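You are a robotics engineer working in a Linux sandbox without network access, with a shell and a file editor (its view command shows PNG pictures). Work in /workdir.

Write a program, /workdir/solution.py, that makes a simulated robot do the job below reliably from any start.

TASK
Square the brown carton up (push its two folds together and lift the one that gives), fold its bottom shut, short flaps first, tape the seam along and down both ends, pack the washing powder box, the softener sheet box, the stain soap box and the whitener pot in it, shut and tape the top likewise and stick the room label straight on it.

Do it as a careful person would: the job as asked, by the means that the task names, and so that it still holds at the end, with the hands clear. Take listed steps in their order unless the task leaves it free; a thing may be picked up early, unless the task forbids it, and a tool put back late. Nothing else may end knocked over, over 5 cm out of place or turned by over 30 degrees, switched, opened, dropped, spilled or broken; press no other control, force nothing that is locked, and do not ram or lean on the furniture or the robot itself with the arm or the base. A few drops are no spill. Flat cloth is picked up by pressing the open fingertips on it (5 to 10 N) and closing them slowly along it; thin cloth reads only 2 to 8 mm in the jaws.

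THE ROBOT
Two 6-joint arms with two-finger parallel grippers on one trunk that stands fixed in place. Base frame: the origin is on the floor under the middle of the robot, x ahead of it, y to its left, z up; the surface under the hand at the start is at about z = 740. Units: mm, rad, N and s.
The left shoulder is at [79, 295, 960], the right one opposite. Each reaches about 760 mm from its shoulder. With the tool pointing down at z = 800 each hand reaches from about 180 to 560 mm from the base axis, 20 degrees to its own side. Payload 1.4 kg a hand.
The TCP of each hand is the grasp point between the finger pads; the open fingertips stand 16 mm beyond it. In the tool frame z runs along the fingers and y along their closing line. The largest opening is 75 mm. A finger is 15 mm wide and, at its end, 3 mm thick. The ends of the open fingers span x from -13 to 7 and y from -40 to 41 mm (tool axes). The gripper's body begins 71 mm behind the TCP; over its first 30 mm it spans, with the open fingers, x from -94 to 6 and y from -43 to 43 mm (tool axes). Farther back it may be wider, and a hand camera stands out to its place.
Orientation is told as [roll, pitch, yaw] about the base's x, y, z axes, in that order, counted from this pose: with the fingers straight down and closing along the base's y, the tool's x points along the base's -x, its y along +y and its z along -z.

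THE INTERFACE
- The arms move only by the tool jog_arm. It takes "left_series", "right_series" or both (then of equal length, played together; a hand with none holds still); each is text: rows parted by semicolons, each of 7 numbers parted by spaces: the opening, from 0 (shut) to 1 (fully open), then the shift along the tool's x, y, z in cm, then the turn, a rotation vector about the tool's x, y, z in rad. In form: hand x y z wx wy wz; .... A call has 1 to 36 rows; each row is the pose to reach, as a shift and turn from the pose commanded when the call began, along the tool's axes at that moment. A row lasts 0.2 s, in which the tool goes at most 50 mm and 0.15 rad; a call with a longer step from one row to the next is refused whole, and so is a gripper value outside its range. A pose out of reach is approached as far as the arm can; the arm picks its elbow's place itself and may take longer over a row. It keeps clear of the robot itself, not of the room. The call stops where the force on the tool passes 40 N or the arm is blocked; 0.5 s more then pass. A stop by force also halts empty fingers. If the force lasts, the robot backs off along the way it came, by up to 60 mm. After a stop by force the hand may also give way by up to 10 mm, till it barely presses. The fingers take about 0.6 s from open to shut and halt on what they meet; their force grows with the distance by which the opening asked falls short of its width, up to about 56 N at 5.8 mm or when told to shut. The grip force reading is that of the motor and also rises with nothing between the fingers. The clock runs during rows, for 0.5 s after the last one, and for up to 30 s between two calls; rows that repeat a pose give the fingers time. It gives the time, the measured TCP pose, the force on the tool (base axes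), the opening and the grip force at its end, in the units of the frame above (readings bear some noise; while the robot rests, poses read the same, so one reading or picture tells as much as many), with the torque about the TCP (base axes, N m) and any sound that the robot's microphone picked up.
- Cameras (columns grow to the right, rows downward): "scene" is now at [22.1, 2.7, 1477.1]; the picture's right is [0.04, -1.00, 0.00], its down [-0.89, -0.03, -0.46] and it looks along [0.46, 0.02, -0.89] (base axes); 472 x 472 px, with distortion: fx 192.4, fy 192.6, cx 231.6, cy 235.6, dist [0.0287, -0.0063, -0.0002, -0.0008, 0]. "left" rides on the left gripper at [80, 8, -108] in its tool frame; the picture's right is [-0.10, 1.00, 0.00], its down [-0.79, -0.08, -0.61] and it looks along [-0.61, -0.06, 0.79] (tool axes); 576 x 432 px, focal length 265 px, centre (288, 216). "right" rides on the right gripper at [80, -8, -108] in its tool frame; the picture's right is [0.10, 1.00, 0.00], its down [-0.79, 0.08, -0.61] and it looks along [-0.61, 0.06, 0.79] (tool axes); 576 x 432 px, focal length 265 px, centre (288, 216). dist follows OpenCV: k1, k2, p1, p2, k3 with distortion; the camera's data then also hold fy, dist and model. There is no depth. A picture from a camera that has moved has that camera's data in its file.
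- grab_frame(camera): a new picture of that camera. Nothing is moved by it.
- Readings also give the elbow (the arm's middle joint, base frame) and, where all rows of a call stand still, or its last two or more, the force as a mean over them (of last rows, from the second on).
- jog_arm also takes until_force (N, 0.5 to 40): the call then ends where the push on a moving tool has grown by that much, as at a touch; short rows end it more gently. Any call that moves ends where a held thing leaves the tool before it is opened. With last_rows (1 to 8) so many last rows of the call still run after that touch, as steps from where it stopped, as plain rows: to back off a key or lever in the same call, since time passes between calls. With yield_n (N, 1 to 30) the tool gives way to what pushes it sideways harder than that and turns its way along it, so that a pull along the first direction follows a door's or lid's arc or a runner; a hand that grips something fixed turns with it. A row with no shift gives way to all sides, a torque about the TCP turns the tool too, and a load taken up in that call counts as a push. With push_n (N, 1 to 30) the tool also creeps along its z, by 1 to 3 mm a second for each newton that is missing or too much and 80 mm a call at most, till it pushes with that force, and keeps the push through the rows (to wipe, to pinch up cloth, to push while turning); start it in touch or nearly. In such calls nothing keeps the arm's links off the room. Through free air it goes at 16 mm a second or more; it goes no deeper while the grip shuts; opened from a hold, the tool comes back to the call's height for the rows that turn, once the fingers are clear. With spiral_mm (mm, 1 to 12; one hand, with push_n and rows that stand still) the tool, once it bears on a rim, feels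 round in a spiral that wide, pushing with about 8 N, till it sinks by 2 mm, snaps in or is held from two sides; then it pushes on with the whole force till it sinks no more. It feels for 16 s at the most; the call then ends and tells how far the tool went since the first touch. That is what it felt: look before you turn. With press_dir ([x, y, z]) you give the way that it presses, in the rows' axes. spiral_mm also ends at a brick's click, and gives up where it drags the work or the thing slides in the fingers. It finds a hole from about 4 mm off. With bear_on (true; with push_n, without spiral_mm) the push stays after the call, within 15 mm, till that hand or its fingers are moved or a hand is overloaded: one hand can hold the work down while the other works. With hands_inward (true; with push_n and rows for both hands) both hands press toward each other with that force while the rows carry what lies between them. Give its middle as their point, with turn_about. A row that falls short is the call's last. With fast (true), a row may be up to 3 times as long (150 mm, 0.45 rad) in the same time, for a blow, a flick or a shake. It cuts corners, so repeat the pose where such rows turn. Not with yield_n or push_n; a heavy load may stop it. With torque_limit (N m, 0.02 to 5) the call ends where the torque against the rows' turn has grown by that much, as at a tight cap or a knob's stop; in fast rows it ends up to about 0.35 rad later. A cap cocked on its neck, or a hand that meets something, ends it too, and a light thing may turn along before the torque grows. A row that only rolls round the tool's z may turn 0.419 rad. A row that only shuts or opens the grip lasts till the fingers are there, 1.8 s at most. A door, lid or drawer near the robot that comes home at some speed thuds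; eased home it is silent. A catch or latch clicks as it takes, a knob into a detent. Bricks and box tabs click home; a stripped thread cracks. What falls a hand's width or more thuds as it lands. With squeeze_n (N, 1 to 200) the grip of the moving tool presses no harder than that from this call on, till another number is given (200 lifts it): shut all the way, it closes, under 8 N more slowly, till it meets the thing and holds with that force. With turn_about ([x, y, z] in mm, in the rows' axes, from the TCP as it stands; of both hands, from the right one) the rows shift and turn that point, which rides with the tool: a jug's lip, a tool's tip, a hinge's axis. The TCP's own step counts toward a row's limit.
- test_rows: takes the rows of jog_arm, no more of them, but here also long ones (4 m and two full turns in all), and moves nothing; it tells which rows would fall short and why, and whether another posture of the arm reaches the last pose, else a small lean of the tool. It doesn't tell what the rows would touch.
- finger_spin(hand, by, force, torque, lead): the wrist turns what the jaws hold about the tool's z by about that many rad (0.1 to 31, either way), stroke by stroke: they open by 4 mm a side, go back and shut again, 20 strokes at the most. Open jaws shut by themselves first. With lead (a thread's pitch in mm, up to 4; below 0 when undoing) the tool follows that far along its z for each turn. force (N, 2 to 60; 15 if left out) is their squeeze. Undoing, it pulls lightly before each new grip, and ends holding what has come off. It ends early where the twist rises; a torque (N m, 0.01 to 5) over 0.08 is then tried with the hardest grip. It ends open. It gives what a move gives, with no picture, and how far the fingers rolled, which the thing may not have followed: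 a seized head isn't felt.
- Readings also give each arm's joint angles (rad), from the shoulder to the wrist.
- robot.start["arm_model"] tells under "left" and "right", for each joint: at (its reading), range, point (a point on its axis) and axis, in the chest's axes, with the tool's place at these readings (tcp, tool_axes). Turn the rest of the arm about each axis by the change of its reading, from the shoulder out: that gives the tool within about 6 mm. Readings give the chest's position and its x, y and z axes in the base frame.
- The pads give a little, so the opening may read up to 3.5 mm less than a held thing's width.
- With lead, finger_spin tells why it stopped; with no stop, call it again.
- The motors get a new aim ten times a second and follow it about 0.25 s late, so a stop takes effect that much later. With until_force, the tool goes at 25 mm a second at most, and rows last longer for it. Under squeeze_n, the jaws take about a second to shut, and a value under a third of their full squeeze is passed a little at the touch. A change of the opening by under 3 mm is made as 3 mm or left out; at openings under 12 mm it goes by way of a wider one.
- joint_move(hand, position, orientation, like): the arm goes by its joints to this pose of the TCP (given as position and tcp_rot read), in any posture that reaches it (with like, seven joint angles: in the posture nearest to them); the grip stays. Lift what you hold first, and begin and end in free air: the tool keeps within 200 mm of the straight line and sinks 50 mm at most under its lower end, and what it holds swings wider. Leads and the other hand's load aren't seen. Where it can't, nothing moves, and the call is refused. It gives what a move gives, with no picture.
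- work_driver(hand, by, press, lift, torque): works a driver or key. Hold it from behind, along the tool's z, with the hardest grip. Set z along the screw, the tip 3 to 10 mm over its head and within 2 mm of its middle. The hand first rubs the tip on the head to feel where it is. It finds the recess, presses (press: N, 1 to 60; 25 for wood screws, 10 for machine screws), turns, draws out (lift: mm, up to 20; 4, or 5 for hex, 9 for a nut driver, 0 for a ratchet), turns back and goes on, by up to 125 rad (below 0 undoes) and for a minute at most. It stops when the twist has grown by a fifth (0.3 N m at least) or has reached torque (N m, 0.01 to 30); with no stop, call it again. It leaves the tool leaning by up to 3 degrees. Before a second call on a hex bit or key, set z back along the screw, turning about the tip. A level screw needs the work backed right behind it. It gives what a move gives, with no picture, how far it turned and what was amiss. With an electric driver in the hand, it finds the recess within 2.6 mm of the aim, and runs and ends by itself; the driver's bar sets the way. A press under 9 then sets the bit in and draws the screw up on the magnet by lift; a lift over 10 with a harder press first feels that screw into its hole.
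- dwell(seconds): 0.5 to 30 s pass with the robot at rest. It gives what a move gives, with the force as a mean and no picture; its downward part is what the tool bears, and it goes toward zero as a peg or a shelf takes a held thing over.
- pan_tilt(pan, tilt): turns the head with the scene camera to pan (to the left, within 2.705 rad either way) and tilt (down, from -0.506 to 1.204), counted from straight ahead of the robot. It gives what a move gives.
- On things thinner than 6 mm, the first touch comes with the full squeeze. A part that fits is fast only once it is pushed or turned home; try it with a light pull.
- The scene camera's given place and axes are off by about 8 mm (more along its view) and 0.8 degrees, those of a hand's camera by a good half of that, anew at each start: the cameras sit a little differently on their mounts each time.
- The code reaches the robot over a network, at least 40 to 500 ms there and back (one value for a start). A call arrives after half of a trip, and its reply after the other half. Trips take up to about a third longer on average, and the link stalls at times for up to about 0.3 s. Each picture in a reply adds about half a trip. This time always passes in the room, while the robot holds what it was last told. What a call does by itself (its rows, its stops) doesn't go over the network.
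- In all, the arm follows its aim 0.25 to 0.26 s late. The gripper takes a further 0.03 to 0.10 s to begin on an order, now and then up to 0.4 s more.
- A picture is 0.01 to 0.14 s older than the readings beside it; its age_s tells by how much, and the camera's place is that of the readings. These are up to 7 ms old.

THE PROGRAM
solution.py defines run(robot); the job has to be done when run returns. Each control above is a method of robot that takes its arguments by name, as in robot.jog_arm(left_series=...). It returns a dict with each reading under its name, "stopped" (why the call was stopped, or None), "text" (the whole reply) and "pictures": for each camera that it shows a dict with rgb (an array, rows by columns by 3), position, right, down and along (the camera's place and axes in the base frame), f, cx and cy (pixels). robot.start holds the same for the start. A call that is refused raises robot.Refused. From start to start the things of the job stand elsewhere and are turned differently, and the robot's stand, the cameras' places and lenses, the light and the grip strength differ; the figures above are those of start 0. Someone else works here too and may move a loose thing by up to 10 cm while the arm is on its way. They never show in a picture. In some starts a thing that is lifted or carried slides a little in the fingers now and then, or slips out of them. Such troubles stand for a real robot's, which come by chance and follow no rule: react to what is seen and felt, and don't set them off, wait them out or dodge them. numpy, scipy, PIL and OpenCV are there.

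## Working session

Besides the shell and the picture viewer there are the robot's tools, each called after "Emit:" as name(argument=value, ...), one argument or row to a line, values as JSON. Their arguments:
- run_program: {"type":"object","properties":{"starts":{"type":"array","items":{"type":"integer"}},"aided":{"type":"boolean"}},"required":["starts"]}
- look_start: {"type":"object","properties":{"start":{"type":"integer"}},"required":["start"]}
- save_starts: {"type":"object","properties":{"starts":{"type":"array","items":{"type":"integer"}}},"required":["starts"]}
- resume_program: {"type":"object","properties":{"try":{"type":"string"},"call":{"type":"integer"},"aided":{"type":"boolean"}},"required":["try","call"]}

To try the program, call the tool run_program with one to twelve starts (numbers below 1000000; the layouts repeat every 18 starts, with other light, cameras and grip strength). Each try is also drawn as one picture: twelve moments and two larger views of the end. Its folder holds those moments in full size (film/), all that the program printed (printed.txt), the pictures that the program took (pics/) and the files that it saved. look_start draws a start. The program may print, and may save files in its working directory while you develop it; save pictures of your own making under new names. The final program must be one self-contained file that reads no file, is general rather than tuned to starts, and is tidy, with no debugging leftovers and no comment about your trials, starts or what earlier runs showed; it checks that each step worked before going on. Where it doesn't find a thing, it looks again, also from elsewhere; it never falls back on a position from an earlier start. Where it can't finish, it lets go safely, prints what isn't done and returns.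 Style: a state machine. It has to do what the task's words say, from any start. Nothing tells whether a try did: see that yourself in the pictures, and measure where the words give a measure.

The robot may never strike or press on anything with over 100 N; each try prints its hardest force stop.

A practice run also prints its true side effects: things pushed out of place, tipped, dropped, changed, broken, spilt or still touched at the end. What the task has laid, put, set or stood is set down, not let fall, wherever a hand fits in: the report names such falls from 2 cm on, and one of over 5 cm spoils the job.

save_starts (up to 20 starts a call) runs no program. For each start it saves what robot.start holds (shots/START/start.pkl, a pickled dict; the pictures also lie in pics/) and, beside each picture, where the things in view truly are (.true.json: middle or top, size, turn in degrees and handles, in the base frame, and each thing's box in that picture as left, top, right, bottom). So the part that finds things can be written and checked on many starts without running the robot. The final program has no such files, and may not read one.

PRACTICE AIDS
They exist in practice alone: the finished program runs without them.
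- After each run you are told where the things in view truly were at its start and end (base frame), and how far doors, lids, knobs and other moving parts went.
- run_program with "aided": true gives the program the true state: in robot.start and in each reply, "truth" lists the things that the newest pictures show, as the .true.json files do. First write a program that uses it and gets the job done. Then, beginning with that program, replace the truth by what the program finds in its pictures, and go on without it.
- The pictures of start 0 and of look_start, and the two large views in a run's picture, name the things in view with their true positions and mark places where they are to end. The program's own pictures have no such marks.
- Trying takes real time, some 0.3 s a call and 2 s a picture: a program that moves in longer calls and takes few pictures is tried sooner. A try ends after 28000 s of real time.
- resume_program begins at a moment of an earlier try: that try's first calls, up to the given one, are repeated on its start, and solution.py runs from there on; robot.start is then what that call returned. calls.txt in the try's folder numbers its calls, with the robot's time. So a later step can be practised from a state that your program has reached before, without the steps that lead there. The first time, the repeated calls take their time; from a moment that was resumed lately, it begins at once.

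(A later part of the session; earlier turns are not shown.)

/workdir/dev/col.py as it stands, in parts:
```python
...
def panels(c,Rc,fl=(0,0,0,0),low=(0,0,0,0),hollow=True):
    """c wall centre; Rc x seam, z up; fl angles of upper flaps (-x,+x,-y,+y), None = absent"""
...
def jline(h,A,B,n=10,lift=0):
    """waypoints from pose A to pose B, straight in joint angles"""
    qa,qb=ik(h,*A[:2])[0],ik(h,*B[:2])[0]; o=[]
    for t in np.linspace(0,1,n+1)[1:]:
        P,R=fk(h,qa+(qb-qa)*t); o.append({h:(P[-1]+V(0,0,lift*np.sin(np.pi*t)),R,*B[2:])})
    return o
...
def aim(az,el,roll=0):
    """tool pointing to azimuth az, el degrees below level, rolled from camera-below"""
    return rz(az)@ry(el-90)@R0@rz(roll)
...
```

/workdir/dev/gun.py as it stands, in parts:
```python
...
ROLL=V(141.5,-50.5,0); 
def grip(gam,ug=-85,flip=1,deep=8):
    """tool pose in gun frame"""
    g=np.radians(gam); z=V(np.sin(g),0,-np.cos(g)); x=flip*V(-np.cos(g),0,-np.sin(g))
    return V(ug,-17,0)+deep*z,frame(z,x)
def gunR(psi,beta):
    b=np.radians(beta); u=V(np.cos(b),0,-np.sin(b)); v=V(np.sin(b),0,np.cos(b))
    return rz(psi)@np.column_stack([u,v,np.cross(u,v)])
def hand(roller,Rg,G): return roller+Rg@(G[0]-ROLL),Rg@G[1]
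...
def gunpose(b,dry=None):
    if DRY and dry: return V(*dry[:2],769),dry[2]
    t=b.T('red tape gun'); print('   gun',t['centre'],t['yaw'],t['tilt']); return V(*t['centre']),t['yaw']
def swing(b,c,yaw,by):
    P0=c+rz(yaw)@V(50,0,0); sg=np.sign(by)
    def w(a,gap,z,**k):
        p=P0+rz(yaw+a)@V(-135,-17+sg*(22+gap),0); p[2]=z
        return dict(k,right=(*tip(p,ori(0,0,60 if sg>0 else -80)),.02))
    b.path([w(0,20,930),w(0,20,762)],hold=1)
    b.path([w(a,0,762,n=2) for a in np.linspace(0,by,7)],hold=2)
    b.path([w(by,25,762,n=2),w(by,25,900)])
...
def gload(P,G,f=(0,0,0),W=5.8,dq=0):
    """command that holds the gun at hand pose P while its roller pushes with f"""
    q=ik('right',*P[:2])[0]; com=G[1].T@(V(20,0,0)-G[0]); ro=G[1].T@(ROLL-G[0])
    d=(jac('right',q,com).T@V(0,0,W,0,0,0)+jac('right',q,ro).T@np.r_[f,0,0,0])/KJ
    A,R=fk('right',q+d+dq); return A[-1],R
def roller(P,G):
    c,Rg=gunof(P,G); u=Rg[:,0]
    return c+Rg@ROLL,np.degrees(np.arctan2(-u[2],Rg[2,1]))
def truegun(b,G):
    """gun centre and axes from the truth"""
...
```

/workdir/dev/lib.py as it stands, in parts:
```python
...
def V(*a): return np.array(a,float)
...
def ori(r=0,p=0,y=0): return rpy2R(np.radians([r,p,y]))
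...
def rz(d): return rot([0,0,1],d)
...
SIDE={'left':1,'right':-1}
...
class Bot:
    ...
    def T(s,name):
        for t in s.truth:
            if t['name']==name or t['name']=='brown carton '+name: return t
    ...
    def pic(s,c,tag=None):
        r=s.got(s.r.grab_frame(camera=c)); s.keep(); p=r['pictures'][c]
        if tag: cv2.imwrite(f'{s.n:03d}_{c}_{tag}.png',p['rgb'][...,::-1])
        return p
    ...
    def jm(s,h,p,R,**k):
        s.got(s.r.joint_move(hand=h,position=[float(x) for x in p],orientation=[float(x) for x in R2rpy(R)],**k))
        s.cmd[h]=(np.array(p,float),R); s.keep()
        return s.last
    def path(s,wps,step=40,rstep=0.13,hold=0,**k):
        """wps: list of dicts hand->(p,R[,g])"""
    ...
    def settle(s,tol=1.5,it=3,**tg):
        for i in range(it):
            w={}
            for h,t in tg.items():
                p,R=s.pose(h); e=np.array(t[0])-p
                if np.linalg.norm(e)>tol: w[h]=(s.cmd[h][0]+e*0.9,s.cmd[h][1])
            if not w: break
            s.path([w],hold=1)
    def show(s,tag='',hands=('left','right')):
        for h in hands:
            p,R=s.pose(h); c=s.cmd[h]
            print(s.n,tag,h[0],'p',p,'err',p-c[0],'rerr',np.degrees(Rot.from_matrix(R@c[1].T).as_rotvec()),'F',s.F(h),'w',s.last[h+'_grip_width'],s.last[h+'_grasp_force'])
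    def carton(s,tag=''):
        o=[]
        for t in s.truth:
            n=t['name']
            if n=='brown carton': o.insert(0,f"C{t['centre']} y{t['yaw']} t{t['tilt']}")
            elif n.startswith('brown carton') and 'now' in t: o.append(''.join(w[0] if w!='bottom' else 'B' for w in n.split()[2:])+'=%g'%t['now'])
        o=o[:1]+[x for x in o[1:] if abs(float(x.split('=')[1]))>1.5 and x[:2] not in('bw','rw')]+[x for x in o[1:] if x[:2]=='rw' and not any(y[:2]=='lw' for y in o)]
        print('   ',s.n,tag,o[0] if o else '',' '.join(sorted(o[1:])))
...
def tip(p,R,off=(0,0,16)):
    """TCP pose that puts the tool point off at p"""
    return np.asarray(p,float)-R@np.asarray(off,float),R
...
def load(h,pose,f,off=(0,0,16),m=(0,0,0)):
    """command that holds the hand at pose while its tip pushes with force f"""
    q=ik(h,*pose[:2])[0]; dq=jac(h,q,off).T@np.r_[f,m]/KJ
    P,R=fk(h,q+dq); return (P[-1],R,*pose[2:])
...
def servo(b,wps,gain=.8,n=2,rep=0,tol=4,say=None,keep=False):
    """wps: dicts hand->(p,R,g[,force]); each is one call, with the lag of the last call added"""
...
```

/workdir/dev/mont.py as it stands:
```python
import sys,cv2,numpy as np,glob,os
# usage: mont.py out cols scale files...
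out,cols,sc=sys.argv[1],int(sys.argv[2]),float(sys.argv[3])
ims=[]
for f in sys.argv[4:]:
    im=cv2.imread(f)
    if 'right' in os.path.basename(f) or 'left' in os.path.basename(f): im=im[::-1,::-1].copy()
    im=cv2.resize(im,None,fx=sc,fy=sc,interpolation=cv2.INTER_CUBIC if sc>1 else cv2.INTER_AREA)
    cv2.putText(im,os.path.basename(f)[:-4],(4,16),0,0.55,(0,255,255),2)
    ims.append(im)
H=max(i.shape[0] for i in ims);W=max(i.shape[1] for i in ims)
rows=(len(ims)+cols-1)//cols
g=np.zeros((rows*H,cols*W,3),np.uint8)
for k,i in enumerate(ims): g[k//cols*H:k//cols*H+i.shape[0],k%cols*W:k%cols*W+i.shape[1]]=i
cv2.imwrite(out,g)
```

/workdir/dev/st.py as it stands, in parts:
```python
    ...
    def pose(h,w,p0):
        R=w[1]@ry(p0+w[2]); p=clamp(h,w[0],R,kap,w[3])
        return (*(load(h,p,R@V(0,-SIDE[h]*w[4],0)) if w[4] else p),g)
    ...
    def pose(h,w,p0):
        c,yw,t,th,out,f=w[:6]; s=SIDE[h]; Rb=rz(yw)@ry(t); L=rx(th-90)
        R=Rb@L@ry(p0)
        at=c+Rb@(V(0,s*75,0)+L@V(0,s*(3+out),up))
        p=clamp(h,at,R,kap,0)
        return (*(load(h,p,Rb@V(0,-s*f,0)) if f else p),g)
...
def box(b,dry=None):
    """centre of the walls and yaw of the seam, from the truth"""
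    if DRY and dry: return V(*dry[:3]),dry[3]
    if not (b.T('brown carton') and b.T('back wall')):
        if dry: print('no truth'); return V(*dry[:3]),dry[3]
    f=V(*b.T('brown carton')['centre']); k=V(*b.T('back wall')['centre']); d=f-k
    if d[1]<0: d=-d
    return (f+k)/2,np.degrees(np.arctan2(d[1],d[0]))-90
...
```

```bash
cd /workdir && cat > solution.py <<'E'
import sys; sys.path.insert(0,'/workdir/dev')
from col import *
from gun import *
def sides(c,psi,out=0,f=0,z=10,**k):
    return dict(k,**{h:(*load(h,tip(c+rz(psi)@V(0,s*(78+out),z),aim(-s*90+psi,45,0)),rz(psi)@V(0,-s*f,0)),1) for h,s in SIDE.items()})
def run(robot):
    b=Bot(robot,res=(56,151)); Z=V(0,0,1)
    c,psi=box(b,(378,-33,863,29)); print(c,psi); g=V(420,-40,863); gp=-12
    b.path([sides(c,psi,40,z=60),sides(c,psi,25),sides(c,psi,0,n=3),sides(c,psi,0,6,n=2)],hold=1); b.carton()
    b.path([sides(c+(g-c)*t,psi+(gp-psi)*t,0,6,n=2) for t in np.linspace(0,1,6)[1:]],hold=2); b.carton()
    b.path([sides(g,gp,0,n=2),sides(g,gp,40,n=2),sides(g,gp,80,z=110)]); b.carton()
    c,psi=box(b,(*g,gp)); print(c,psi); b.obs=panels(c,rz(psi),(90,90,52,52))
    b.path([dict(right=(V(330,-280,930),ori(0,0,60),.02))])
    swing(b,V(302,-385,769),-17,55)
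    b.path([dict(right=(V(330,-230,930),ori(0,0,0),1))]); b.pic('scene')
    gc,yaw=gunpose(b,(310,-430,38))
    G=grip(15,ug=-55,flip=-1); P=(gc+rz(yaw)@G[0],rz(yaw)@G[1])
    b.jm('right',P[0]+140*Z,P[1])
    b.path([dict(right=(*P,1),step=25)],hold=1); b.settle(right=P)
    b.path([dict(right=(None,None,0))],hold=3); b.show(hands=['right']); b.gun=G; b.strict=False
    b.path([dict(right=(P[0]+170*Z,P[1]),step=10)],hold=2); b.show(hands=['right'])
    def H(x,y,z,be): return gload(hand(c+rz(psi)@V(x,y,52+z),gunR(psi,be),G),G,W=4)
    b.path(jline('right',b.cmd['right'],H(60,-170,60,70),lift=60),hold=2); b.show(hands=['right']); gunpose(b,(0,0,0))
    def L(y,z,f=0): return dict(left=(*tip(c+rz(psi)@V(-20,y,52+z),aim(-70+psi,8,0),(7,0,16)),.02,V(0,0,-f)))
    b.path([{'left':L(-28,75)['left'][:3]}]); b.obs=()
    say=lambda E:(print(*E,end=''),b.carton())
    b.servo([L(-28,50),L(-28,30,5),L(-28,12,8),L(-28,2,10)],rep=2,say=say); b.show(); b.pic('left'); b.pic('scene')
E
python dev/dry.py | grep -o 'line.*\|dry ok.*\|!!.*'
```

```text
!! reach right row 5 [ 440.7 -146.1  934.3] [0.18, 0.75, 1.06, 1.64, 0.84, -2.01] -0.1reach
```

```bash
cd /workdir && sed -i 's/aim(-s\*90+psi,45,0)),rz(psi)@V(0,-s\*f,0)),1)/aim(-90+psi if s>0 else 70,45,0)),rz(psi)@V(0,-s*f,0)),1 if s>0 else .02)/' solution.py && python dev/dry.py | grep -o 'line.*\|dry ok.*\|!!.*'
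```

```text
line [14] r ik 0.35 obs 99@0/16 room 3
line [19] r ik 0.57 obs 99@0/7 room 2
line [20] r ik 0.57 obs 99@0/4 room 2
line [21] r ik 0.46 obs 99@0/19 room 5; gun 10
dry ok, 47 s
```

Emit:
resume_program(
  try="056_start0",
  call=151,
  aided=true,
)

```text
start 0: the program crashed; ended at 330 s after 18 calls; force stops 0; side effects: none; picture: runs/057_start0/film.png
truly, at the start (base frame, mm): brown carton middle [308.0, -19.0, 742.0], turned -90.0 degrees; washing powder box middle [401.0, 391.0, 760.0], turned 145.0 degrees; brown carton inside top [266.0, -19.0, 818.0], turned -90.0 degrees; softener sheet box middle [352.0, 321.0, 757.0], turned 145.0 degrees; stain soap box middle [335.0, 222.0, 757.0], turned 145.0 degrees; whitener pot middle [264.0, 271.0, 764.0], turned 145.0 degrees; room label middle [550.0, -365.0, 815.0], turned -108.0 degrees; brown carton left bottom flap middle [226.0, 17.0, 748.0], turned to 0.0 degrees (shut 90.0, open 0.0); brown carton left wall middle [308.0, 16.0, 748.0], turned to 2.0 degrees (shut 90.0, open 0.0); brown carton front bottom flap middle [222.0, -18.0, 742.0], turned to 0.0 degrees (shut 90.0, open 0.0); brown carton left top flap middle [391.0, 16.0, 748.0], turned to 0.0 degrees (shut 90.0, open 0.0); brown carton front top flap middle [395.0, -19.0, 742.0], turned to 0.0 degrees (shut 90.0, open 0.0); brown carton back bottom flap middle [221.0, -168.0, 751.0], turned to 0.0 degrees (shut 90.0, open 0.0); brown carton back wall middle [307.0, -169.0, 751.0], turned to 178.0 degrees (shut 90.0, open 0.0); goods tray middle [350.0, 319.0, 746.0], turned 145.0 degrees; brown carton back top flap middle [394.0, -169.0, 751.0], turned to 0.0 degrees (shut 90.0, open 0.0)
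truly, at the end (base frame, mm): washing powder box middle [401.0, 391.0, 760.0], turned 145.0 degrees; brown carton inside top [425.0, -38.0, 906.0], turned 171.0 degrees; softener sheet box middle [352.0, 321.0, 757.0], turned 145.0 degrees; stain soap box middle [335.0, 222.0, 757.0], turned 145.0 degrees; whitener pot middle [264.0, 271.0, 764.0], turned 145.0 degrees; room label middle [550.0, -365.0, 815.0], turned -108.0 degrees; brown carton front bottom flap middle [432.0, 8.0, 935.0], turned to 52.5 degrees (shut 90.0, open 0.0); brown carton left bottom flap middle [494.0, -48.0, 908.0], turned to 90.0 degrees (shut 90.0, open 0.0); brown carton right bottom flap middle [348.0, -27.0, 909.0], turned to 88.8 degrees (shut 90.0, open 0.0); brown carton back bottom flap middle [410.0, -83.0, 935.0], turned to 52.3 degrees (shut 90.0, open 0.0); brown carton right wall middle [311.0, -19.0, 864.0], turned to 87.4 degrees (shut 90.0, open 0.0); brown carton left top flap middle [532.0, -56.0, 782.0], turned to 0.1 degrees (shut 90.0, open 0.0); brown carton right top flap middle [312.0, -19.0, 782.0], turned to 1.0 degrees (shut 90.0, open 0.0); carton leaflet middle [679.0, 12.0, 873.0], turned -93.0 degrees; goods tray middle [350.0, 319.0, 746.0], turned 145.0 degrees
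truly, parts that move: brown carton left bottom flap turns from 90 (shut) to 0 (open) degrees: 0 at the start, 0 to 153 on the way, 90 at the end; brown carton left wall turns from 90 (shut) to 0 (open) degrees: 2 at the start, 2 to 2 on the way, 2 at the end; brown carton front bottom flap turns from 90 (shut) to 0 (open) degrees: 0 at the start, -1.4 to 90.3 on the way, 52.5 at the end; brown carton left top flap turns from 90 (shut) to 0 (open) degrees: 0 at the start, 0 to 0.1 on the way, 0.1 at the end; brown carton front top flap turns from 90 (shut) to 0 (open) degrees: 0 at the start, 0 to 1.5 on the way, 0.8 at the end; brown carton back bottom flap turns from 90 (shut) to 0 (open) degrees: 0 at the start, -1.4 to 90.3 on the way, 52.3 at the end; brown carton back wall turns from 90 (shut) to 0 (open) degrees: 178 at the start, 91.8 to 178 on the way, 92.6 at the end; brown carton back top flap turns from 90 (shut) to 0 (open) degrees: 0 at the start, 0 to 1.2 on the way, 0.1 at the end
[377.5 -32.  864. ] 28.225333546060796
    152  C[343.0, 44.0, 864.0] y-150.0 t90 bBf=52.3 fBf=52.5 lBf=90 rBf=88.8 rw=87.4
    153  C[437.0, 38.0, 864.0] y171.0 t90 bBf=52.3 fBf=52.5 lBf=90 rBf=88.8 rw=87.4
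    154  C[437.0, 38.0, 864.0] y171.0 t90 bBf=52.3 fBf=52.5 lBf=90 rBf=88.8 rw=87.4
[421.  -37.5 864. ] -11.965128837748836
   gun [304.0, -447.0, 769.0] 26.0 0
165  r p [ 268.4 -485.6  762.9] err [ 2.4 -5.4  6.6] rerr [-0.8 -0.7 -0.1] F [-1.7 -0.2  5.4] w 21.8 55.6
  # 166 ['stopped in row 13 (right hand): the held thing left the tool; the commanded pose is now the measured one']
167  r p [ 263.8 -483.2  922.2] err [-0.1  2.3 -9.1] rerr [ 0.8  1.4 -0.3] F [ 0.8  0.1 -3.7] w 0.0 43.2
169  r p [ 416.7 -201.3 1184.4] err [ 4.3 -3.4 -6.1] rerr [-0.6  2.2 -1.4] F [ 5.1 -5.3  5.1] w 0.0 43.2
Traceback (most recent call last):
  File "solution.py", line 23, in run
    b.path(jline('right',b.cmd['right'],H(60,-170,60,70),lift=60),hold=2); b.show(hands=['right']); gunpose(b,(0,0,0))
                                                                                                    ~~~~~~~^^^^^^^^^^^
  File "/workdir/dev/gun.py", line 24, in gunpose
    t=b.T('red tape gun'); print('   gun',t['centre'],t['yaw'],t['tilt']); return V(*t['centre']),t['yaw']
                                          ~^^^^^^^^^^
TypeError: 'NoneType' object is not subscriptable
```

```bash
cd /workdir && ls runs/057_start0/film; tail -8 runs/057_start0/calls.txt; cat runs/032_start0/printed.txt | cut -c1-190; cat runs/031_start0/printed.txt | cut -c1-250
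```

```text
00_224s.png
01_237s.png
02_249s.png
03_249s.png
04_265s.png
05_283s.png
06_285s.png
07_302s.png
08_307s.png
09_307s.png
10_328s.png
11_330s.png
162 310.3 s jog_arm
163 311.4 s jog_arm
164 312.4 s jog_arm
165 314.3 s jog_arm
166 318.1 s jog_arm
167 320.6 s jog_arm
168 328.4 s jog_arm
169 330.3 s jog_arm
18  r p [ 263.8 -483.5  762.4] err [-1.8 -2.1 -6.6] rerr [-0.3  0.6 -0.1] F [ 0.2 -4.4 -5.7] w 21.8 55.9
   T [-0.12, -0.07, 0.09]
   gun [300.0, -439.0, 771.0] 29.0 3
19  r p [ 261.3 -481.   773.8] err [-4.3  0.4 -5.2] rerr [-0.2  1.5 -0.3] F [-0.4 -1.8  0.7] w 21.8 55.7
   T [-0.08, -0.02, 0.05]
   gun [295.0, -438.0, 770.0] 28.0 3
20  r p [ 255.6 -477.8  780.8] err [-10.    3.6 -13.2] rerr [-0.   3.2 -0.2] F [-1.  -1.7 -9.5] w 21.8 56.0
   T [-0.25, 0.09, 0.06]
   gun [290.0, -435.0, 775.0] 28.0 3
21  r p [ 255.1 -477.   793.6] err [-10.5   4.4 -15.4] rerr [ 0.2  3.3 -0.3] F [-0.9  0.5 -9. ] w 21.8 56.7
   T [-0.29, 0.11, 0.06]
   gun [289.0, -435.0, 788.0] 28.0 2
24  r p [ 255.2 -477.2  815.1] err [-10.4   4.2 -13.9] rerr [ 0.2  3.4 -0.3] F [ 0.2  0.6 -8.1] w 21.8 55.6
   T [-0.23, 0.09, 0.01]
   gun [289.0, -435.0, 809.0] 28.0 2
25  r p [ 254.8 -477.7  834.1] err [-10.8   3.7 -14.9] rerr [ 0.4  3.5 -0.5] F [ 1.1  1.  -7.6] w 21.8 55.6
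   T [-0.27, 0.13, -0.05]
   gun [289.0, -435.0, 828.0] 29.0 2
26  r p [ 255.3 -477.5  853.5] err [-10.3   3.9 -15.5] rerr [ 0.4  3.6 -0.3] F [ 0.3  0.5 -8.9] w 21.8 56.5
   T [-0.28, 0.1, -0.06]
   gun [289.0, -436.0, 847.0] 29.0 2
29  r p [ 256.4 -478.3  882.3] err [ -9.2   3.1 -16.7] rerr [ 0.6  3.6 -0.2] F [ 1.1  0.2 -8.3] w 21.8 56.4
   T [-0.25, 0.12, -0.05]
   gun [290.0, -437.0, 875.0] 29.0 2
30  r p [ 258.2 -480.3  912.6] err [ -7.4   1.1 -16.4] rerr [ 0.5  3.7 -0.1] F [ 1.3 -0.3 -7.2] w 21.8 56.4
   T [-0.29, 0.12, -0.04]
   gun [291.0, -440.0, 906.0] 29.0 2
   gun [302.0, -385.0, 769.0] -17.0 0
   gun [304.0, -448.0, 769.0] 24.0 0
16  r p [ 265.6 -484.1  761.2] err [-0.  -2.7  2.2] rerr [-0.1 -0.2 -0.1] F [-0.7 -2.2  2. ] w 21.8 56.3
   gun [302.0, -439.0, 771.0] 29.0 3
  # 17 ['stopped in row 5 (right hand): the held thing left the tool; the commanded pose is now the measured one']
18  r p [ 261.3 -483.1  922.9] err [-1.3  2.  -8.4] rerr [ 0.6  1.1 -0.3] F [ 1.4  2.  -3.3] w 0.0 39.2
{'name': 'red tape gun', 'centre': [297.0, -445.0, 769.0], 'size': [307.0, 125.0, 58.0], 'yaw': 30.0, 'tilt': 0, 'foot_top_z': [740.0, 798.0], 'handles': [[225.0, -507.0, 769.0]]}
```

View /workdir/runs/057_start0/film.png

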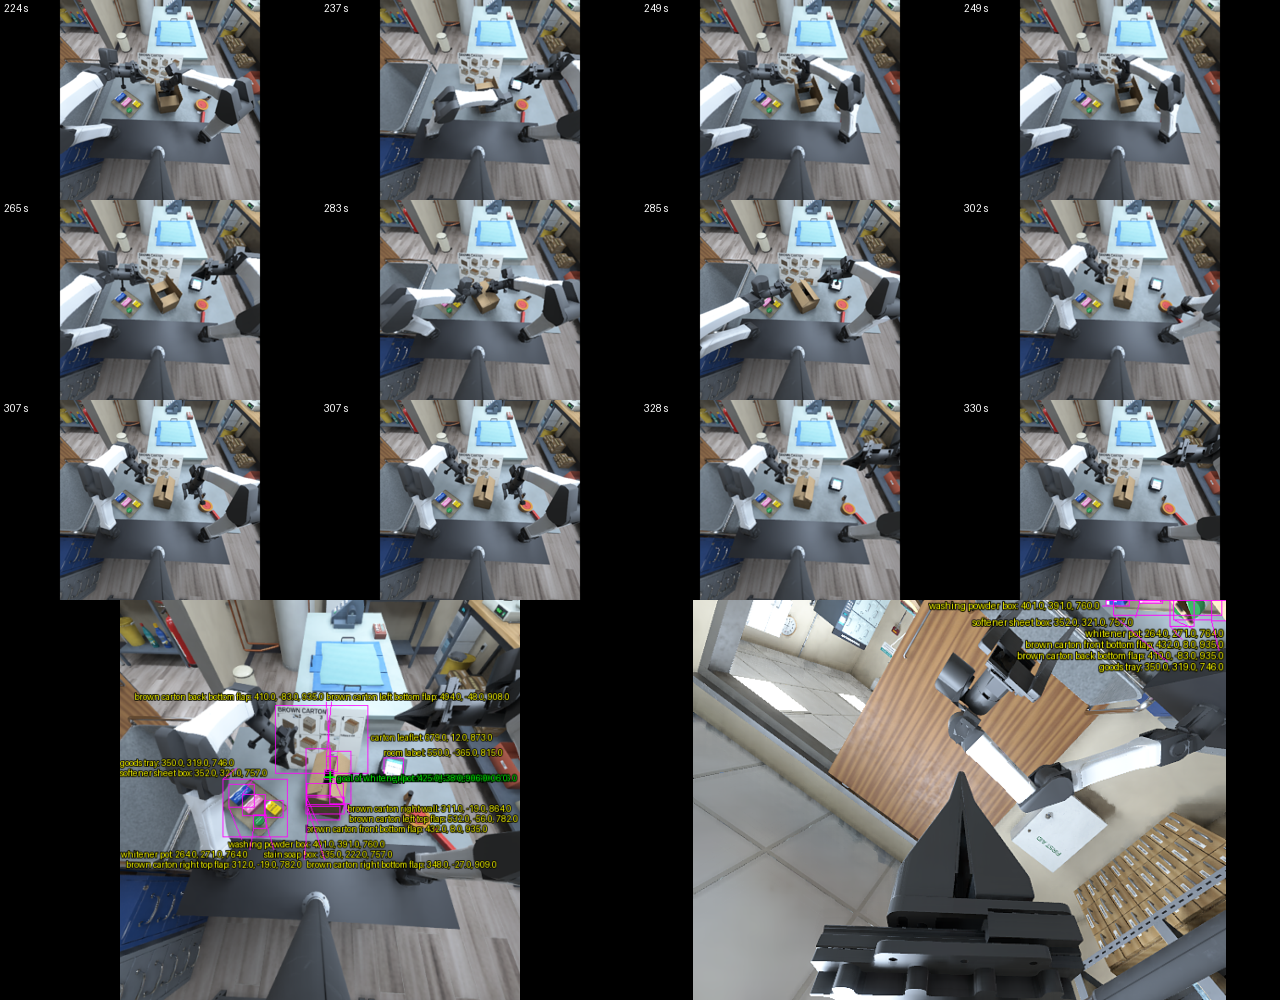

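```bash
cd /workdir
cp solution.py tmp/s057.py; cat > solution.py <<'E'
import sys; sys.path.insert(0,'/workdir/dev')
from col import *
from gun import *
def run(robot):
    b=Bot(robot,res=(57,165)); Z=V(0,0,1); b.strict=False
    P=b.cmd['right']; print(b.T('red tape gun'))
    for z in range(20,181,20):
        b.path([dict(right=(P[0]+z*Z,P[1]),step=10)]); t=b.T('red tape gun')
        print(z,b.pose('right')[0],b.last['right_grip_width'],b.last['right_grasp_force'],b.F('right'),b.last['right_torque'],t and (t['centre'],t['tilt'],t['handles']))
E
```

```text
(no output)
```

Emit:
resume_program(
  try="057_start0",
  call=165,
  aided=true,
)

```text
start 0: the program ran to its end; ended at 324 s after 9 calls; force stops 0; side effects: kit gun is still touched; picture: runs/058_start0/film.png
truly, at the start (base frame, mm): brown carton middle [308.0, -19.0, 742.0], turned -90.0 degrees; washing powder box middle [401.0, 391.0, 760.0], turned 145.0 degrees; brown carton inside top [266.0, -19.0, 818.0], turned -90.0 degrees; softener sheet box middle [352.0, 321.0, 757.0], turned 145.0 degrees; stain soap box middle [335.0, 222.0, 757.0], turned 145.0 degrees; whitener pot middle [264.0, 271.0, 764.0], turned 145.0 degrees; room label middle [550.0, -365.0, 815.0], turned -108.0 degrees; brown carton left bottom flap middle [226.0, 17.0, 748.0], turned to 0.0 degrees (shut 90.0, open 0.0); brown carton left wall middle [308.0, 16.0, 748.0], turned to 2.0 degrees (shut 90.0, open 0.0); brown carton front bottom flap middle [222.0, -18.0, 742.0], turned to 0.0 degrees (shut 90.0, open 0.0); brown carton left top flap middle [391.0, 16.0, 748.0], turned to 0.0 degrees (shut 90.0, open 0.0); brown carton front top flap middle [395.0, -19.0, 742.0], turned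 to 0.0 degrees (shut 90.0, open 0.0); brown carton back bottom flap middle [221.0, -168.0, 751.0], turned to 0.0 degrees (shut 90.0, open 0.0); brown carton back wall middle [307.0, -169.0, 751.0], turned to 178.0 degrees (shut 90.0, open 0.0); goods tray middle [350.0, 319.0, 746.0], turned 145.0 degrees; brown carton back top flap middle [394.0, -169.0, 751.0], turned to 0.0 degrees (shut 90.0, open 0.0)
truly, at the end (base frame, mm): brown carton middle [437.0, 38.0, 864.0], turned 171.0 degrees; washing powder box middle [401.0, 391.0, 760.0], turned 145.0 degrees; brown carton inside top [425.0, -38.0, 906.0], turned 171.0 degrees; softener sheet box middle [352.0, 321.0, 757.0], turned 145.0 degrees; stain soap box middle [335.0, 222.0, 757.0], turned 145.0 degrees; whitener pot middle [264.0, 271.0, 764.0], turned 145.0 degrees; room label middle [550.0, -365.0, 815.0], turned -108.0 degrees; red tape gun middle [293.0, -438.0, 918.0], turned 31.0 degrees; brown carton front bottom flap middle [432.0, 8.0, 935.0], turned to 52.5 degrees (shut 90.0, open 0.0); brown carton left bottom flap middle [494.0, -48.0, 908.0], turned to 90.0 degrees (shut 90.0, open 0.0); brown carton right bottom flap middle [348.0, -27.0, 909.0], turned to 88.8 degrees (shut 90.0, open 0.0); brown carton back bottom flap middle [410.0, -83.0, 935.0], turned to 52.3 degrees (shut 90.0, open 0.0); brown carton right wall middle [311.0, -19.0, 864.0], turned to 87.4 degrees (shut 90.0, open 0.0); brown carton left top flap middle [532.0, -56.0, 782.0], turned to 0.1 degrees (shut 90.0, open 0.0); brown carton right top flap middle [312.0, -19.0, 782.0], turned to 1.0 degrees (shut 90.0, open 0.0); carton leaflet middle [679.0, 12.0, 873.0], turned -93.0 degrees
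truly, parts that move: brown carton left bottom flap turns from 90 (shut) to 0 (open) degrees: 0 at the start, 0 to 90 on the way, 90 at the end; brown carton left wall turns from 90 (shut) to 0 (open) degrees: 2 at the start, 2 to 2 on the way, 2 at the end; brown carton front bottom flap turns from 90 (shut) to 0 (open) degrees: 0 at the start, 0 to 52.5 on the way, 52.5 at the end; brown carton left top flap turns from 90 (shut) to 0 (open) degrees: 0 at the start, 0 to 0.1 on the way, 0.1 at the end; brown carton front top flap turns from 90 (shut) to 0 (open) degrees: 0 at the start, 0 to 1.5 on the way, 0.8 at the end; brown carton back bottom flap turns from 90 (shut) to 0 (open) degrees: 0 at the start, 0 to 52.4 on the way, 52.3 at the end; brown carton back wall turns from 90 (shut) to 0 (open) degrees: 178 at the start, 92.6 to 178 on the way, 92.6 at the end; brown carton back top flap turns from 90 (shut) to 0 (open) degrees: 0 at the start, 0 to 0.2 on the way, 0.1 at the end
{'name': 'red tape gun', 'centre': [301.0, -439.0, 771.0], 'size': [307.0, 125.0, 58.0], 'yaw': 31.0, 'tilt': 4, 'foot_top_z': [735.0, 808.0], 'handles': [[231.0, -503.0, 770.0]]}
20 [ 260.9 -483.2  767.5] 21.8 55.8 [ 0.2 -2.9 -7.7] [-0.21, 0.05, -0.04] ([295.0, -438.0, 772.0], 4, [[223.0, -500.0, 776.0]])
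40 [ 257.1 -478.8  784.4] 21.8 55.9 [-0.6 -0.1 -7.6] [-0.31, 0.1, 0.07] ([291.0, -434.0, 788.0], 4, [[219.0, -496.0, 793.0]])
60 [ 256.4 -478.4  801.9] 21.8 56.2 [-0.1  0.6 -8.8] [-0.28, 0.1, -0.01] ([291.0, -434.0, 805.0], 3, [[219.0, -496.0, 810.0]])
80 [ 256.8 -478.2  819.7] 21.8 56.1 [ 0.1  0.1 -8.3] [-0.3, 0.1, -0.03] ([291.0, -434.0, 823.0], 3, [[219.0, -496.0, 828.0]])
100 [ 257.2 -478.2  839.3] 21.8 55.3 [ 0.   0.  -8.5] [-0.32, 0.13, -0.04] ([291.0, -434.0, 842.0], 3, [[219.0, -497.0, 847.0]])
120 [ 257.2 -478.7  858.9] 21.8 55.3 [ 0.8  0.4 -7.7] [-0.3, 0.16, -0.03] ([291.0, -435.0, 862.0], 3, [[220.0, -497.0, 866.0]])
140 [ 258.7 -480.3  877.7] 21.8 56.5 [ 0.6  0.  -7.5] [-0.3, 0.12, -0.03] ([292.0, -437.0, 880.0], 3, [[221.0, -499.0, 885.0]])
160 [ 259.  -480.2  897.3] 21.8 56.1 [ 0.8  0.2 -8.1] [-0.29, 0.15, -0.02] ([292.0, -437.0, 899.0], 3, [[221.0, -499.0, 904.0]])
180 [ 260.1 -481.6  916.2] 21.8 56.2 [ 0.9  0.2 -7.7] [-0.26, 0.13, -0.02] ([293.0, -439.0, 918.0], 3, [[222.0, -501.0, 923.0]])
```

```bash
cd /workdir
cat > solution.py <<'E'
import sys; sys.path.insert(0,'/workdir/dev')
from col import *
from gun import *
def run(robot):
    b=Bot(robot,res=(58,174)); Z=V(0,0,1)
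    c,psi=V(421,-37.5,863),-10.5; b.obs=panels(c,rz(psi),(90,90,52,52))
    G=grip(15,ug=-55,flip=-1); b.gun=G
    def H(x,y,z,be): return gload(hand(c+rz(psi)@V(x,y,52+z),gunR(psi,be),G),G,W=4)
    b.path(jline('right',b.cmd['right'],H(60,-170,60,70),lift=60),hold=2); b.show(hands=['right'])
    def L(y,z,f=0): return dict(left=(*tip(c+rz(psi)@V(-20,y,52+z),aim(-70+psi,8,0),(7,0,16)),.02,V(0,0,-f)))
    b.path([{'left':L(-28,75)['left'][:3]}]); b.obs=()
    say=lambda E:(print(*E,end=''),b.carton())
    b.servo([L(-28,50),L(-28,30,5),L(-28,12,8),L(-28,2,10)],rep=2,say=say); b.show(); b.pic('left'); b.pic('right'); b.pic('scene')
    print(b.T('red tape gun')); c1,R1=truegun(b,G); print(c1+R1@ROLL,roller(b.pose('right'),G))
E
python dev/dry.py | grep -o 'line.*\|dry ok.*\|!!.*'
```

```text
dry ok, 17 s
```

Emit:
resume_program(
  try="058_start0",
  call=174,
  aided=true,
)

```text
start 0: the program ran to its end; ended at 344 s after 13 calls; force stops 0; side effects: kit carton front bottom is still touched; picture: runs/059_start0/film.png
truly, at the start (base frame, mm): brown carton middle [308.0, -19.0, 742.0], turned -90.0 degrees; washing powder box middle [401.0, 391.0, 760.0], turned 145.0 degrees; brown carton inside top [266.0, -19.0, 818.0], turned -90.0 degrees; softener sheet box middle [352.0, 321.0, 757.0], turned 145.0 degrees; stain soap box middle [335.0, 222.0, 757.0], turned 145.0 degrees; whitener pot middle [264.0, 271.0, 764.0], turned 145.0 degrees; room label middle [550.0, -365.0, 815.0], turned -108.0 degrees; brown carton left bottom flap middle [226.0, 17.0, 748.0], turned to 0.0 degrees (shut 90.0, open 0.0); brown carton left wall middle [308.0, 16.0, 748.0], turned to 2.0 degrees (shut 90.0, open 0.0); brown carton front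 bottom flap middle [222.0, -18.0, 742.0], turned to 0.0 degrees (shut 90.0, open 0.0); brown carton left top flap middle [391.0, 16.0, 748.0], turned to 0.0 degrees (shut 90.0, open 0.0); brown carton front top flap middle [395.0, -19.0, 742.0], turned to 0.0 degrees (shut 90.0, open 0.0); brown carton back bottom flap middle [221.0, -168.0, 751.0], turned to 0.0 degrees (shut 90.0, open 0.0); brown carton back wall middle [307.0, -169.0, 751.0], turned to 178.0 degrees (shut 90.0, open 0.0); goods tray middle [350.0, 319.0, 746.0], turned 145.0 degrees; brown carton back top flap middle [394.0, -169.0, 751.0], turned to 0.0 degrees (shut 90.0, open 0.0)
truly, at the end (base frame, mm): brown carton middle [420.0, 24.0, 864.0], turned 176.0 degrees; washing powder box middle [401.0, 391.0, 760.0], turned 145.0 degrees; brown carton inside top [414.0, -53.0, 906.0], turned 176.0 degrees; softener sheet box middle [352.0, 321.0, 757.0], turned 145.0 degrees; stain soap box middle [335.0, 222.0, 757.0], turned 145.0 degrees; whitener pot middle [264.0, 271.0, 764.0], turned 145.0 degrees; room label middle [550.0, -365.0, 815.0], turned -108.0 degrees; brown carton right bottom flap middle [338.0, -49.0, 908.0], turned to 90.0 degrees (shut 90.0, open 0.0); brown carton front bottom flap middle [417.0, -15.0, 912.0], turned to 90.3 degrees (shut 90.0, open 0.0); brown carton back bottom flap middle [405.0, -99.0, 936.0], turned to 52.2 degrees (shut 90.0, open 0.0); brown carton right wall middle [300.0, -45.0, 864.0], turned to 87.4 degrees (shut 90.0, open 0.0); brown carton left bottom flap middle [485.0, -57.0, 908.0], turned to 90.0 degrees (shut 90.0, open 0.0); brown carton right top flap middle [300.0, -45.0, 782.0], turned to 1.0 degrees (shut 90.0, open 0.0);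 brown carton left top flap middle [523.0, -61.0, 782.0], turned to 0.1 degrees (shut 90.0, open 0.0); carton leaflet middle [679.0, 12.0, 873.0], turned -93.0 degrees; label feeder middle [575.0, -373.0, 777.0], turned -108.0 degrees
truly, parts that move: brown carton left bottom flap turns from 90 (shut) to 0 (open) degrees: 0 at the start, 0 to 90 on the way, 90 at the end; brown carton left wall turns from 90 (shut) to 0 (open) degrees: 2 at the start, 2 to 87.4 on the way, 87.4 at the end; brown carton front bottom flap turns from 90 (shut) to 0 (open) degrees: 0 at the start, 0 to 90.3 on the way, 90.3 at the end; brown carton left top flap turns from 90 (shut) to 0 (open) degrees: 0 at the start, 0 to 0.1 on the way, 0.1 at the end; brown carton front top flap turns from 90 (shut) to 0 (open) degrees: 0 at the start, 0 to 1.5 on the way, 0.1 at the end; brown carton back bottom flap turns from 90 (shut) to 0 (open) degrees: 0 at the start, 0 to 52.3 on the way, 52.2 at the end; brown carton back wall turns from 90 (shut) to 0 (open) degrees: 178 at the start, 178 to 178 on the way, 178 at the end; brown carton back top flap turns from 90 (shut) to 0 (open) degrees: 0 at the start, 0 to 0 on the way, 0 at the end
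  # 175 ['stopped in row 7 (right hand): the held thing left the tool; the commanded pose is now the measured one']
177  r p [ 419.2 -200.4 1184.7] err [ 2.7 -2.5 -4.6] rerr [-0.7  2.1 -1.3] F [ 3.3 -4.5  4.8] w 0.0 42.9
[1.  1.8 5.4]    179  C[421.0, 10.0, 864.0] y177.0 t90 bBf=52.2 fBf=52.5 lBf=90 lw=87.4 rBf=88.8
[ -7.8   5.4 -17. ]    180  C[419.0, 26.0, 864.0] y176.0 t90 bBf=52.2 fBf=75 lBf=90 lw=87.4 rBf=88.8
[ -6.9   3.5 -19.1]    181  C[419.0, 26.0, 864.0] y176.0 t90 bBf=52.2 fBf=90.3 lBf=90 lw=87.4 rBf=90
[ -5.9   1.1 -10.2]    182  C[420.0, 24.0, 864.0] y176.0 t90 bBf=52.2 fBf=90.3 lBf=90 lw=87.4 rBf=90
[-5.2  1.6 -9.9]    183  C[420.0, 24.0, 864.0] y176.0 t90 bBf=52.2 fBf=90.3 lBf=90 lw=87.4 rBf=90
[-5.   1.6 -9.5]    184  C[420.0, 24.0, 864.0] y176.0 t90 bBf=52.2 fBf=90.3 lBf=90 lw=87.4 rBf=90
184  l p [388.8 -45.1 916.7] err [ 3.  -5.2 23.7] rerr [-2.9 -3.4 -1.4] F [-2.3  0.8  4.5] w 0.7 0.0
184  r p [ 418.8 -199.9 1184.7] err [ 2.3 -2.  -4.6] rerr [-0.7  2.1 -1.2] F [ 3.9 -3.8  3.9] w 0.0 43.5
None
[ 464.  -211.9  992.9] (array([ 464. , -211.9,  992.9]), np.float64(66.54824363475265))
```

```bash
cd /workdir && ls runs/059_start0/film runs/059_start0/pics | head -40; tail -14 runs/059_start0/calls.txt; python dev/mont.py tmp/m.png 3 1.1 $(ls runs/059_start0/film/*.png | tail -5) $(ls runs/059_start0/pics/*scene.png | tail -1)
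```

```text
runs/059_start0/film:
00_312s.png
01_312s.png
02_334s.png
03_334s.png
04_334s.png
05_334s.png
06_344s.png
07_344s.png
08_344s.png
09_344s.png
10_344s.png
11_344s.png

runs/059_start0/pics:
237_left.json
237_left.png
238_right.json
238_right.png
239_scene.json
239_scene.png
174 323.6 s jog_arm
175 326.3 s jog_arm
176 334.1 s jog_arm
177 335.0 s jog_arm
178 336.8 s jog_arm
179 337.8 s jog_arm
180 338.9 s jog_arm
181 339.9 s jog_arm
182 341.0 s jog_arm
183 342.0 s jog_arm
184 343.0 s jog_arm
185 343.2 s grab_frame
186 343.4 s grab_frame
187 343.6 s grab_frame
```

View /workdir/tmp/m.png

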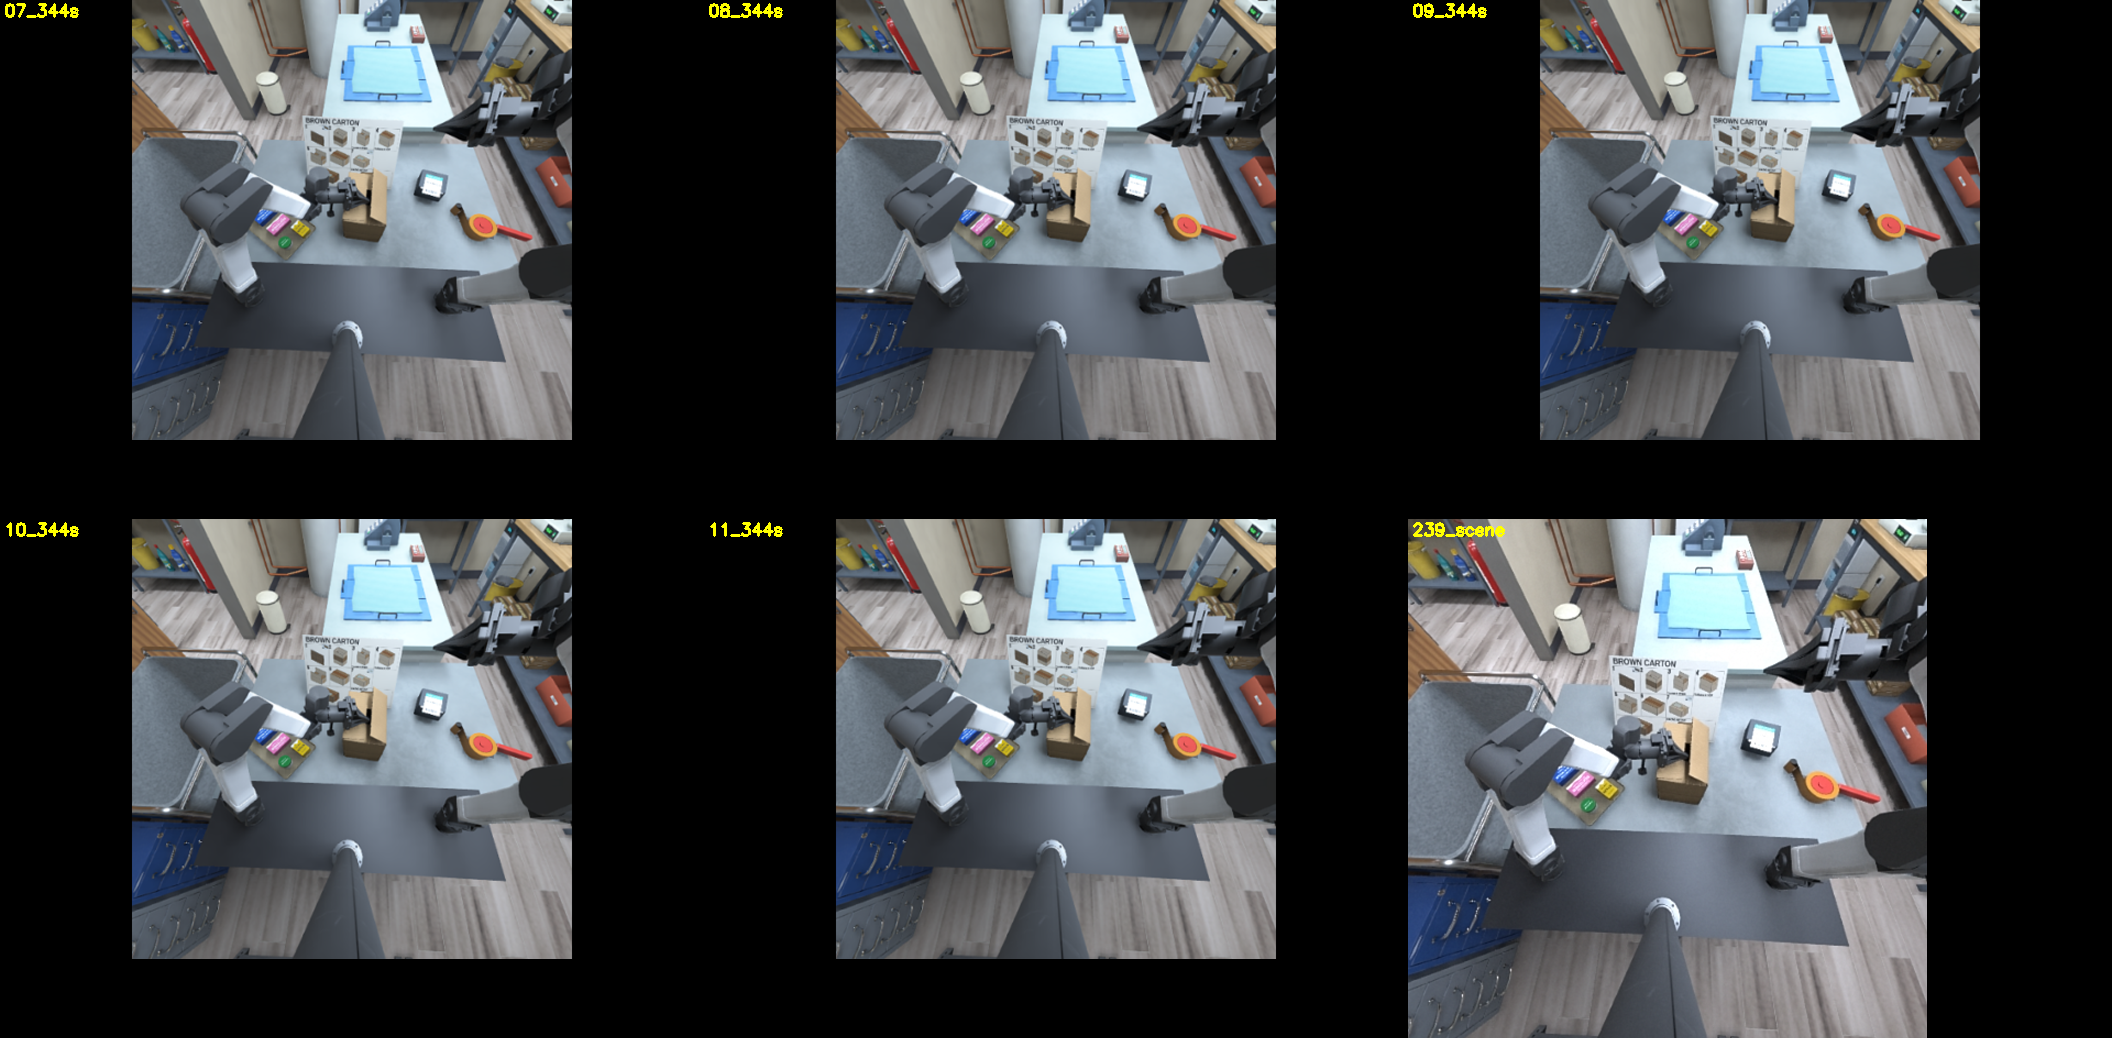

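```bash
cd /workdir
cat > solution.py <<'E'
import sys; sys.path.insert(0,'/workdir/dev')
from col import *
from gun import *
def run(robot):
    b=Bot(robot,res=(58,174)); Z=V(0,0,1)
    c,psi=V(421,-37.5,863),-10.5; b.obs=panels(c,rz(psi),(90,90,52,52))
    G=grip(15,ug=-55,flip=-1); b.gun=G
    def H(x,y,z,be): return gload(hand(c+rz(psi)@V(x,y,52+z),gunR(psi,be),G),G,W=4)
    def L(y,z,f=0): return dict(left=(*tip(c+rz(psi)@V(-20,y,52+z),aim(-70+psi,8,0),(7,0,16)),.02,V(0,0,-f)))
    b.path([{'left':L(130,100)['left'][:3]},{'left':L(-32,90)['left'][:3]}]); b.carton(); b.obs=()
    say=lambda E:(print(*E,end=''),b.carton())
    b.servo([L(-32,65),L(-32,45),L(-32,30,3),L(-32,12,6),L(-32,2,9)],rep=1,say=say); b.show(); b.pic('left')
    b.path(jline('right',b.cmd['right'],H(60,-170,60,70),lift=60),hold=2); b.show(hands=['right'])
    b.pic('right'); b.pic('scene')
    print(b.T('red tape gun')); c1,R1=truegun(b,G); print(c1+R1@ROLL,roller(b.pose('right'),G))
E
python dev/dry.py | grep -o 'line.*\|dry ok.*\|!!.*'
```

```text
dry ok, 18 s
```

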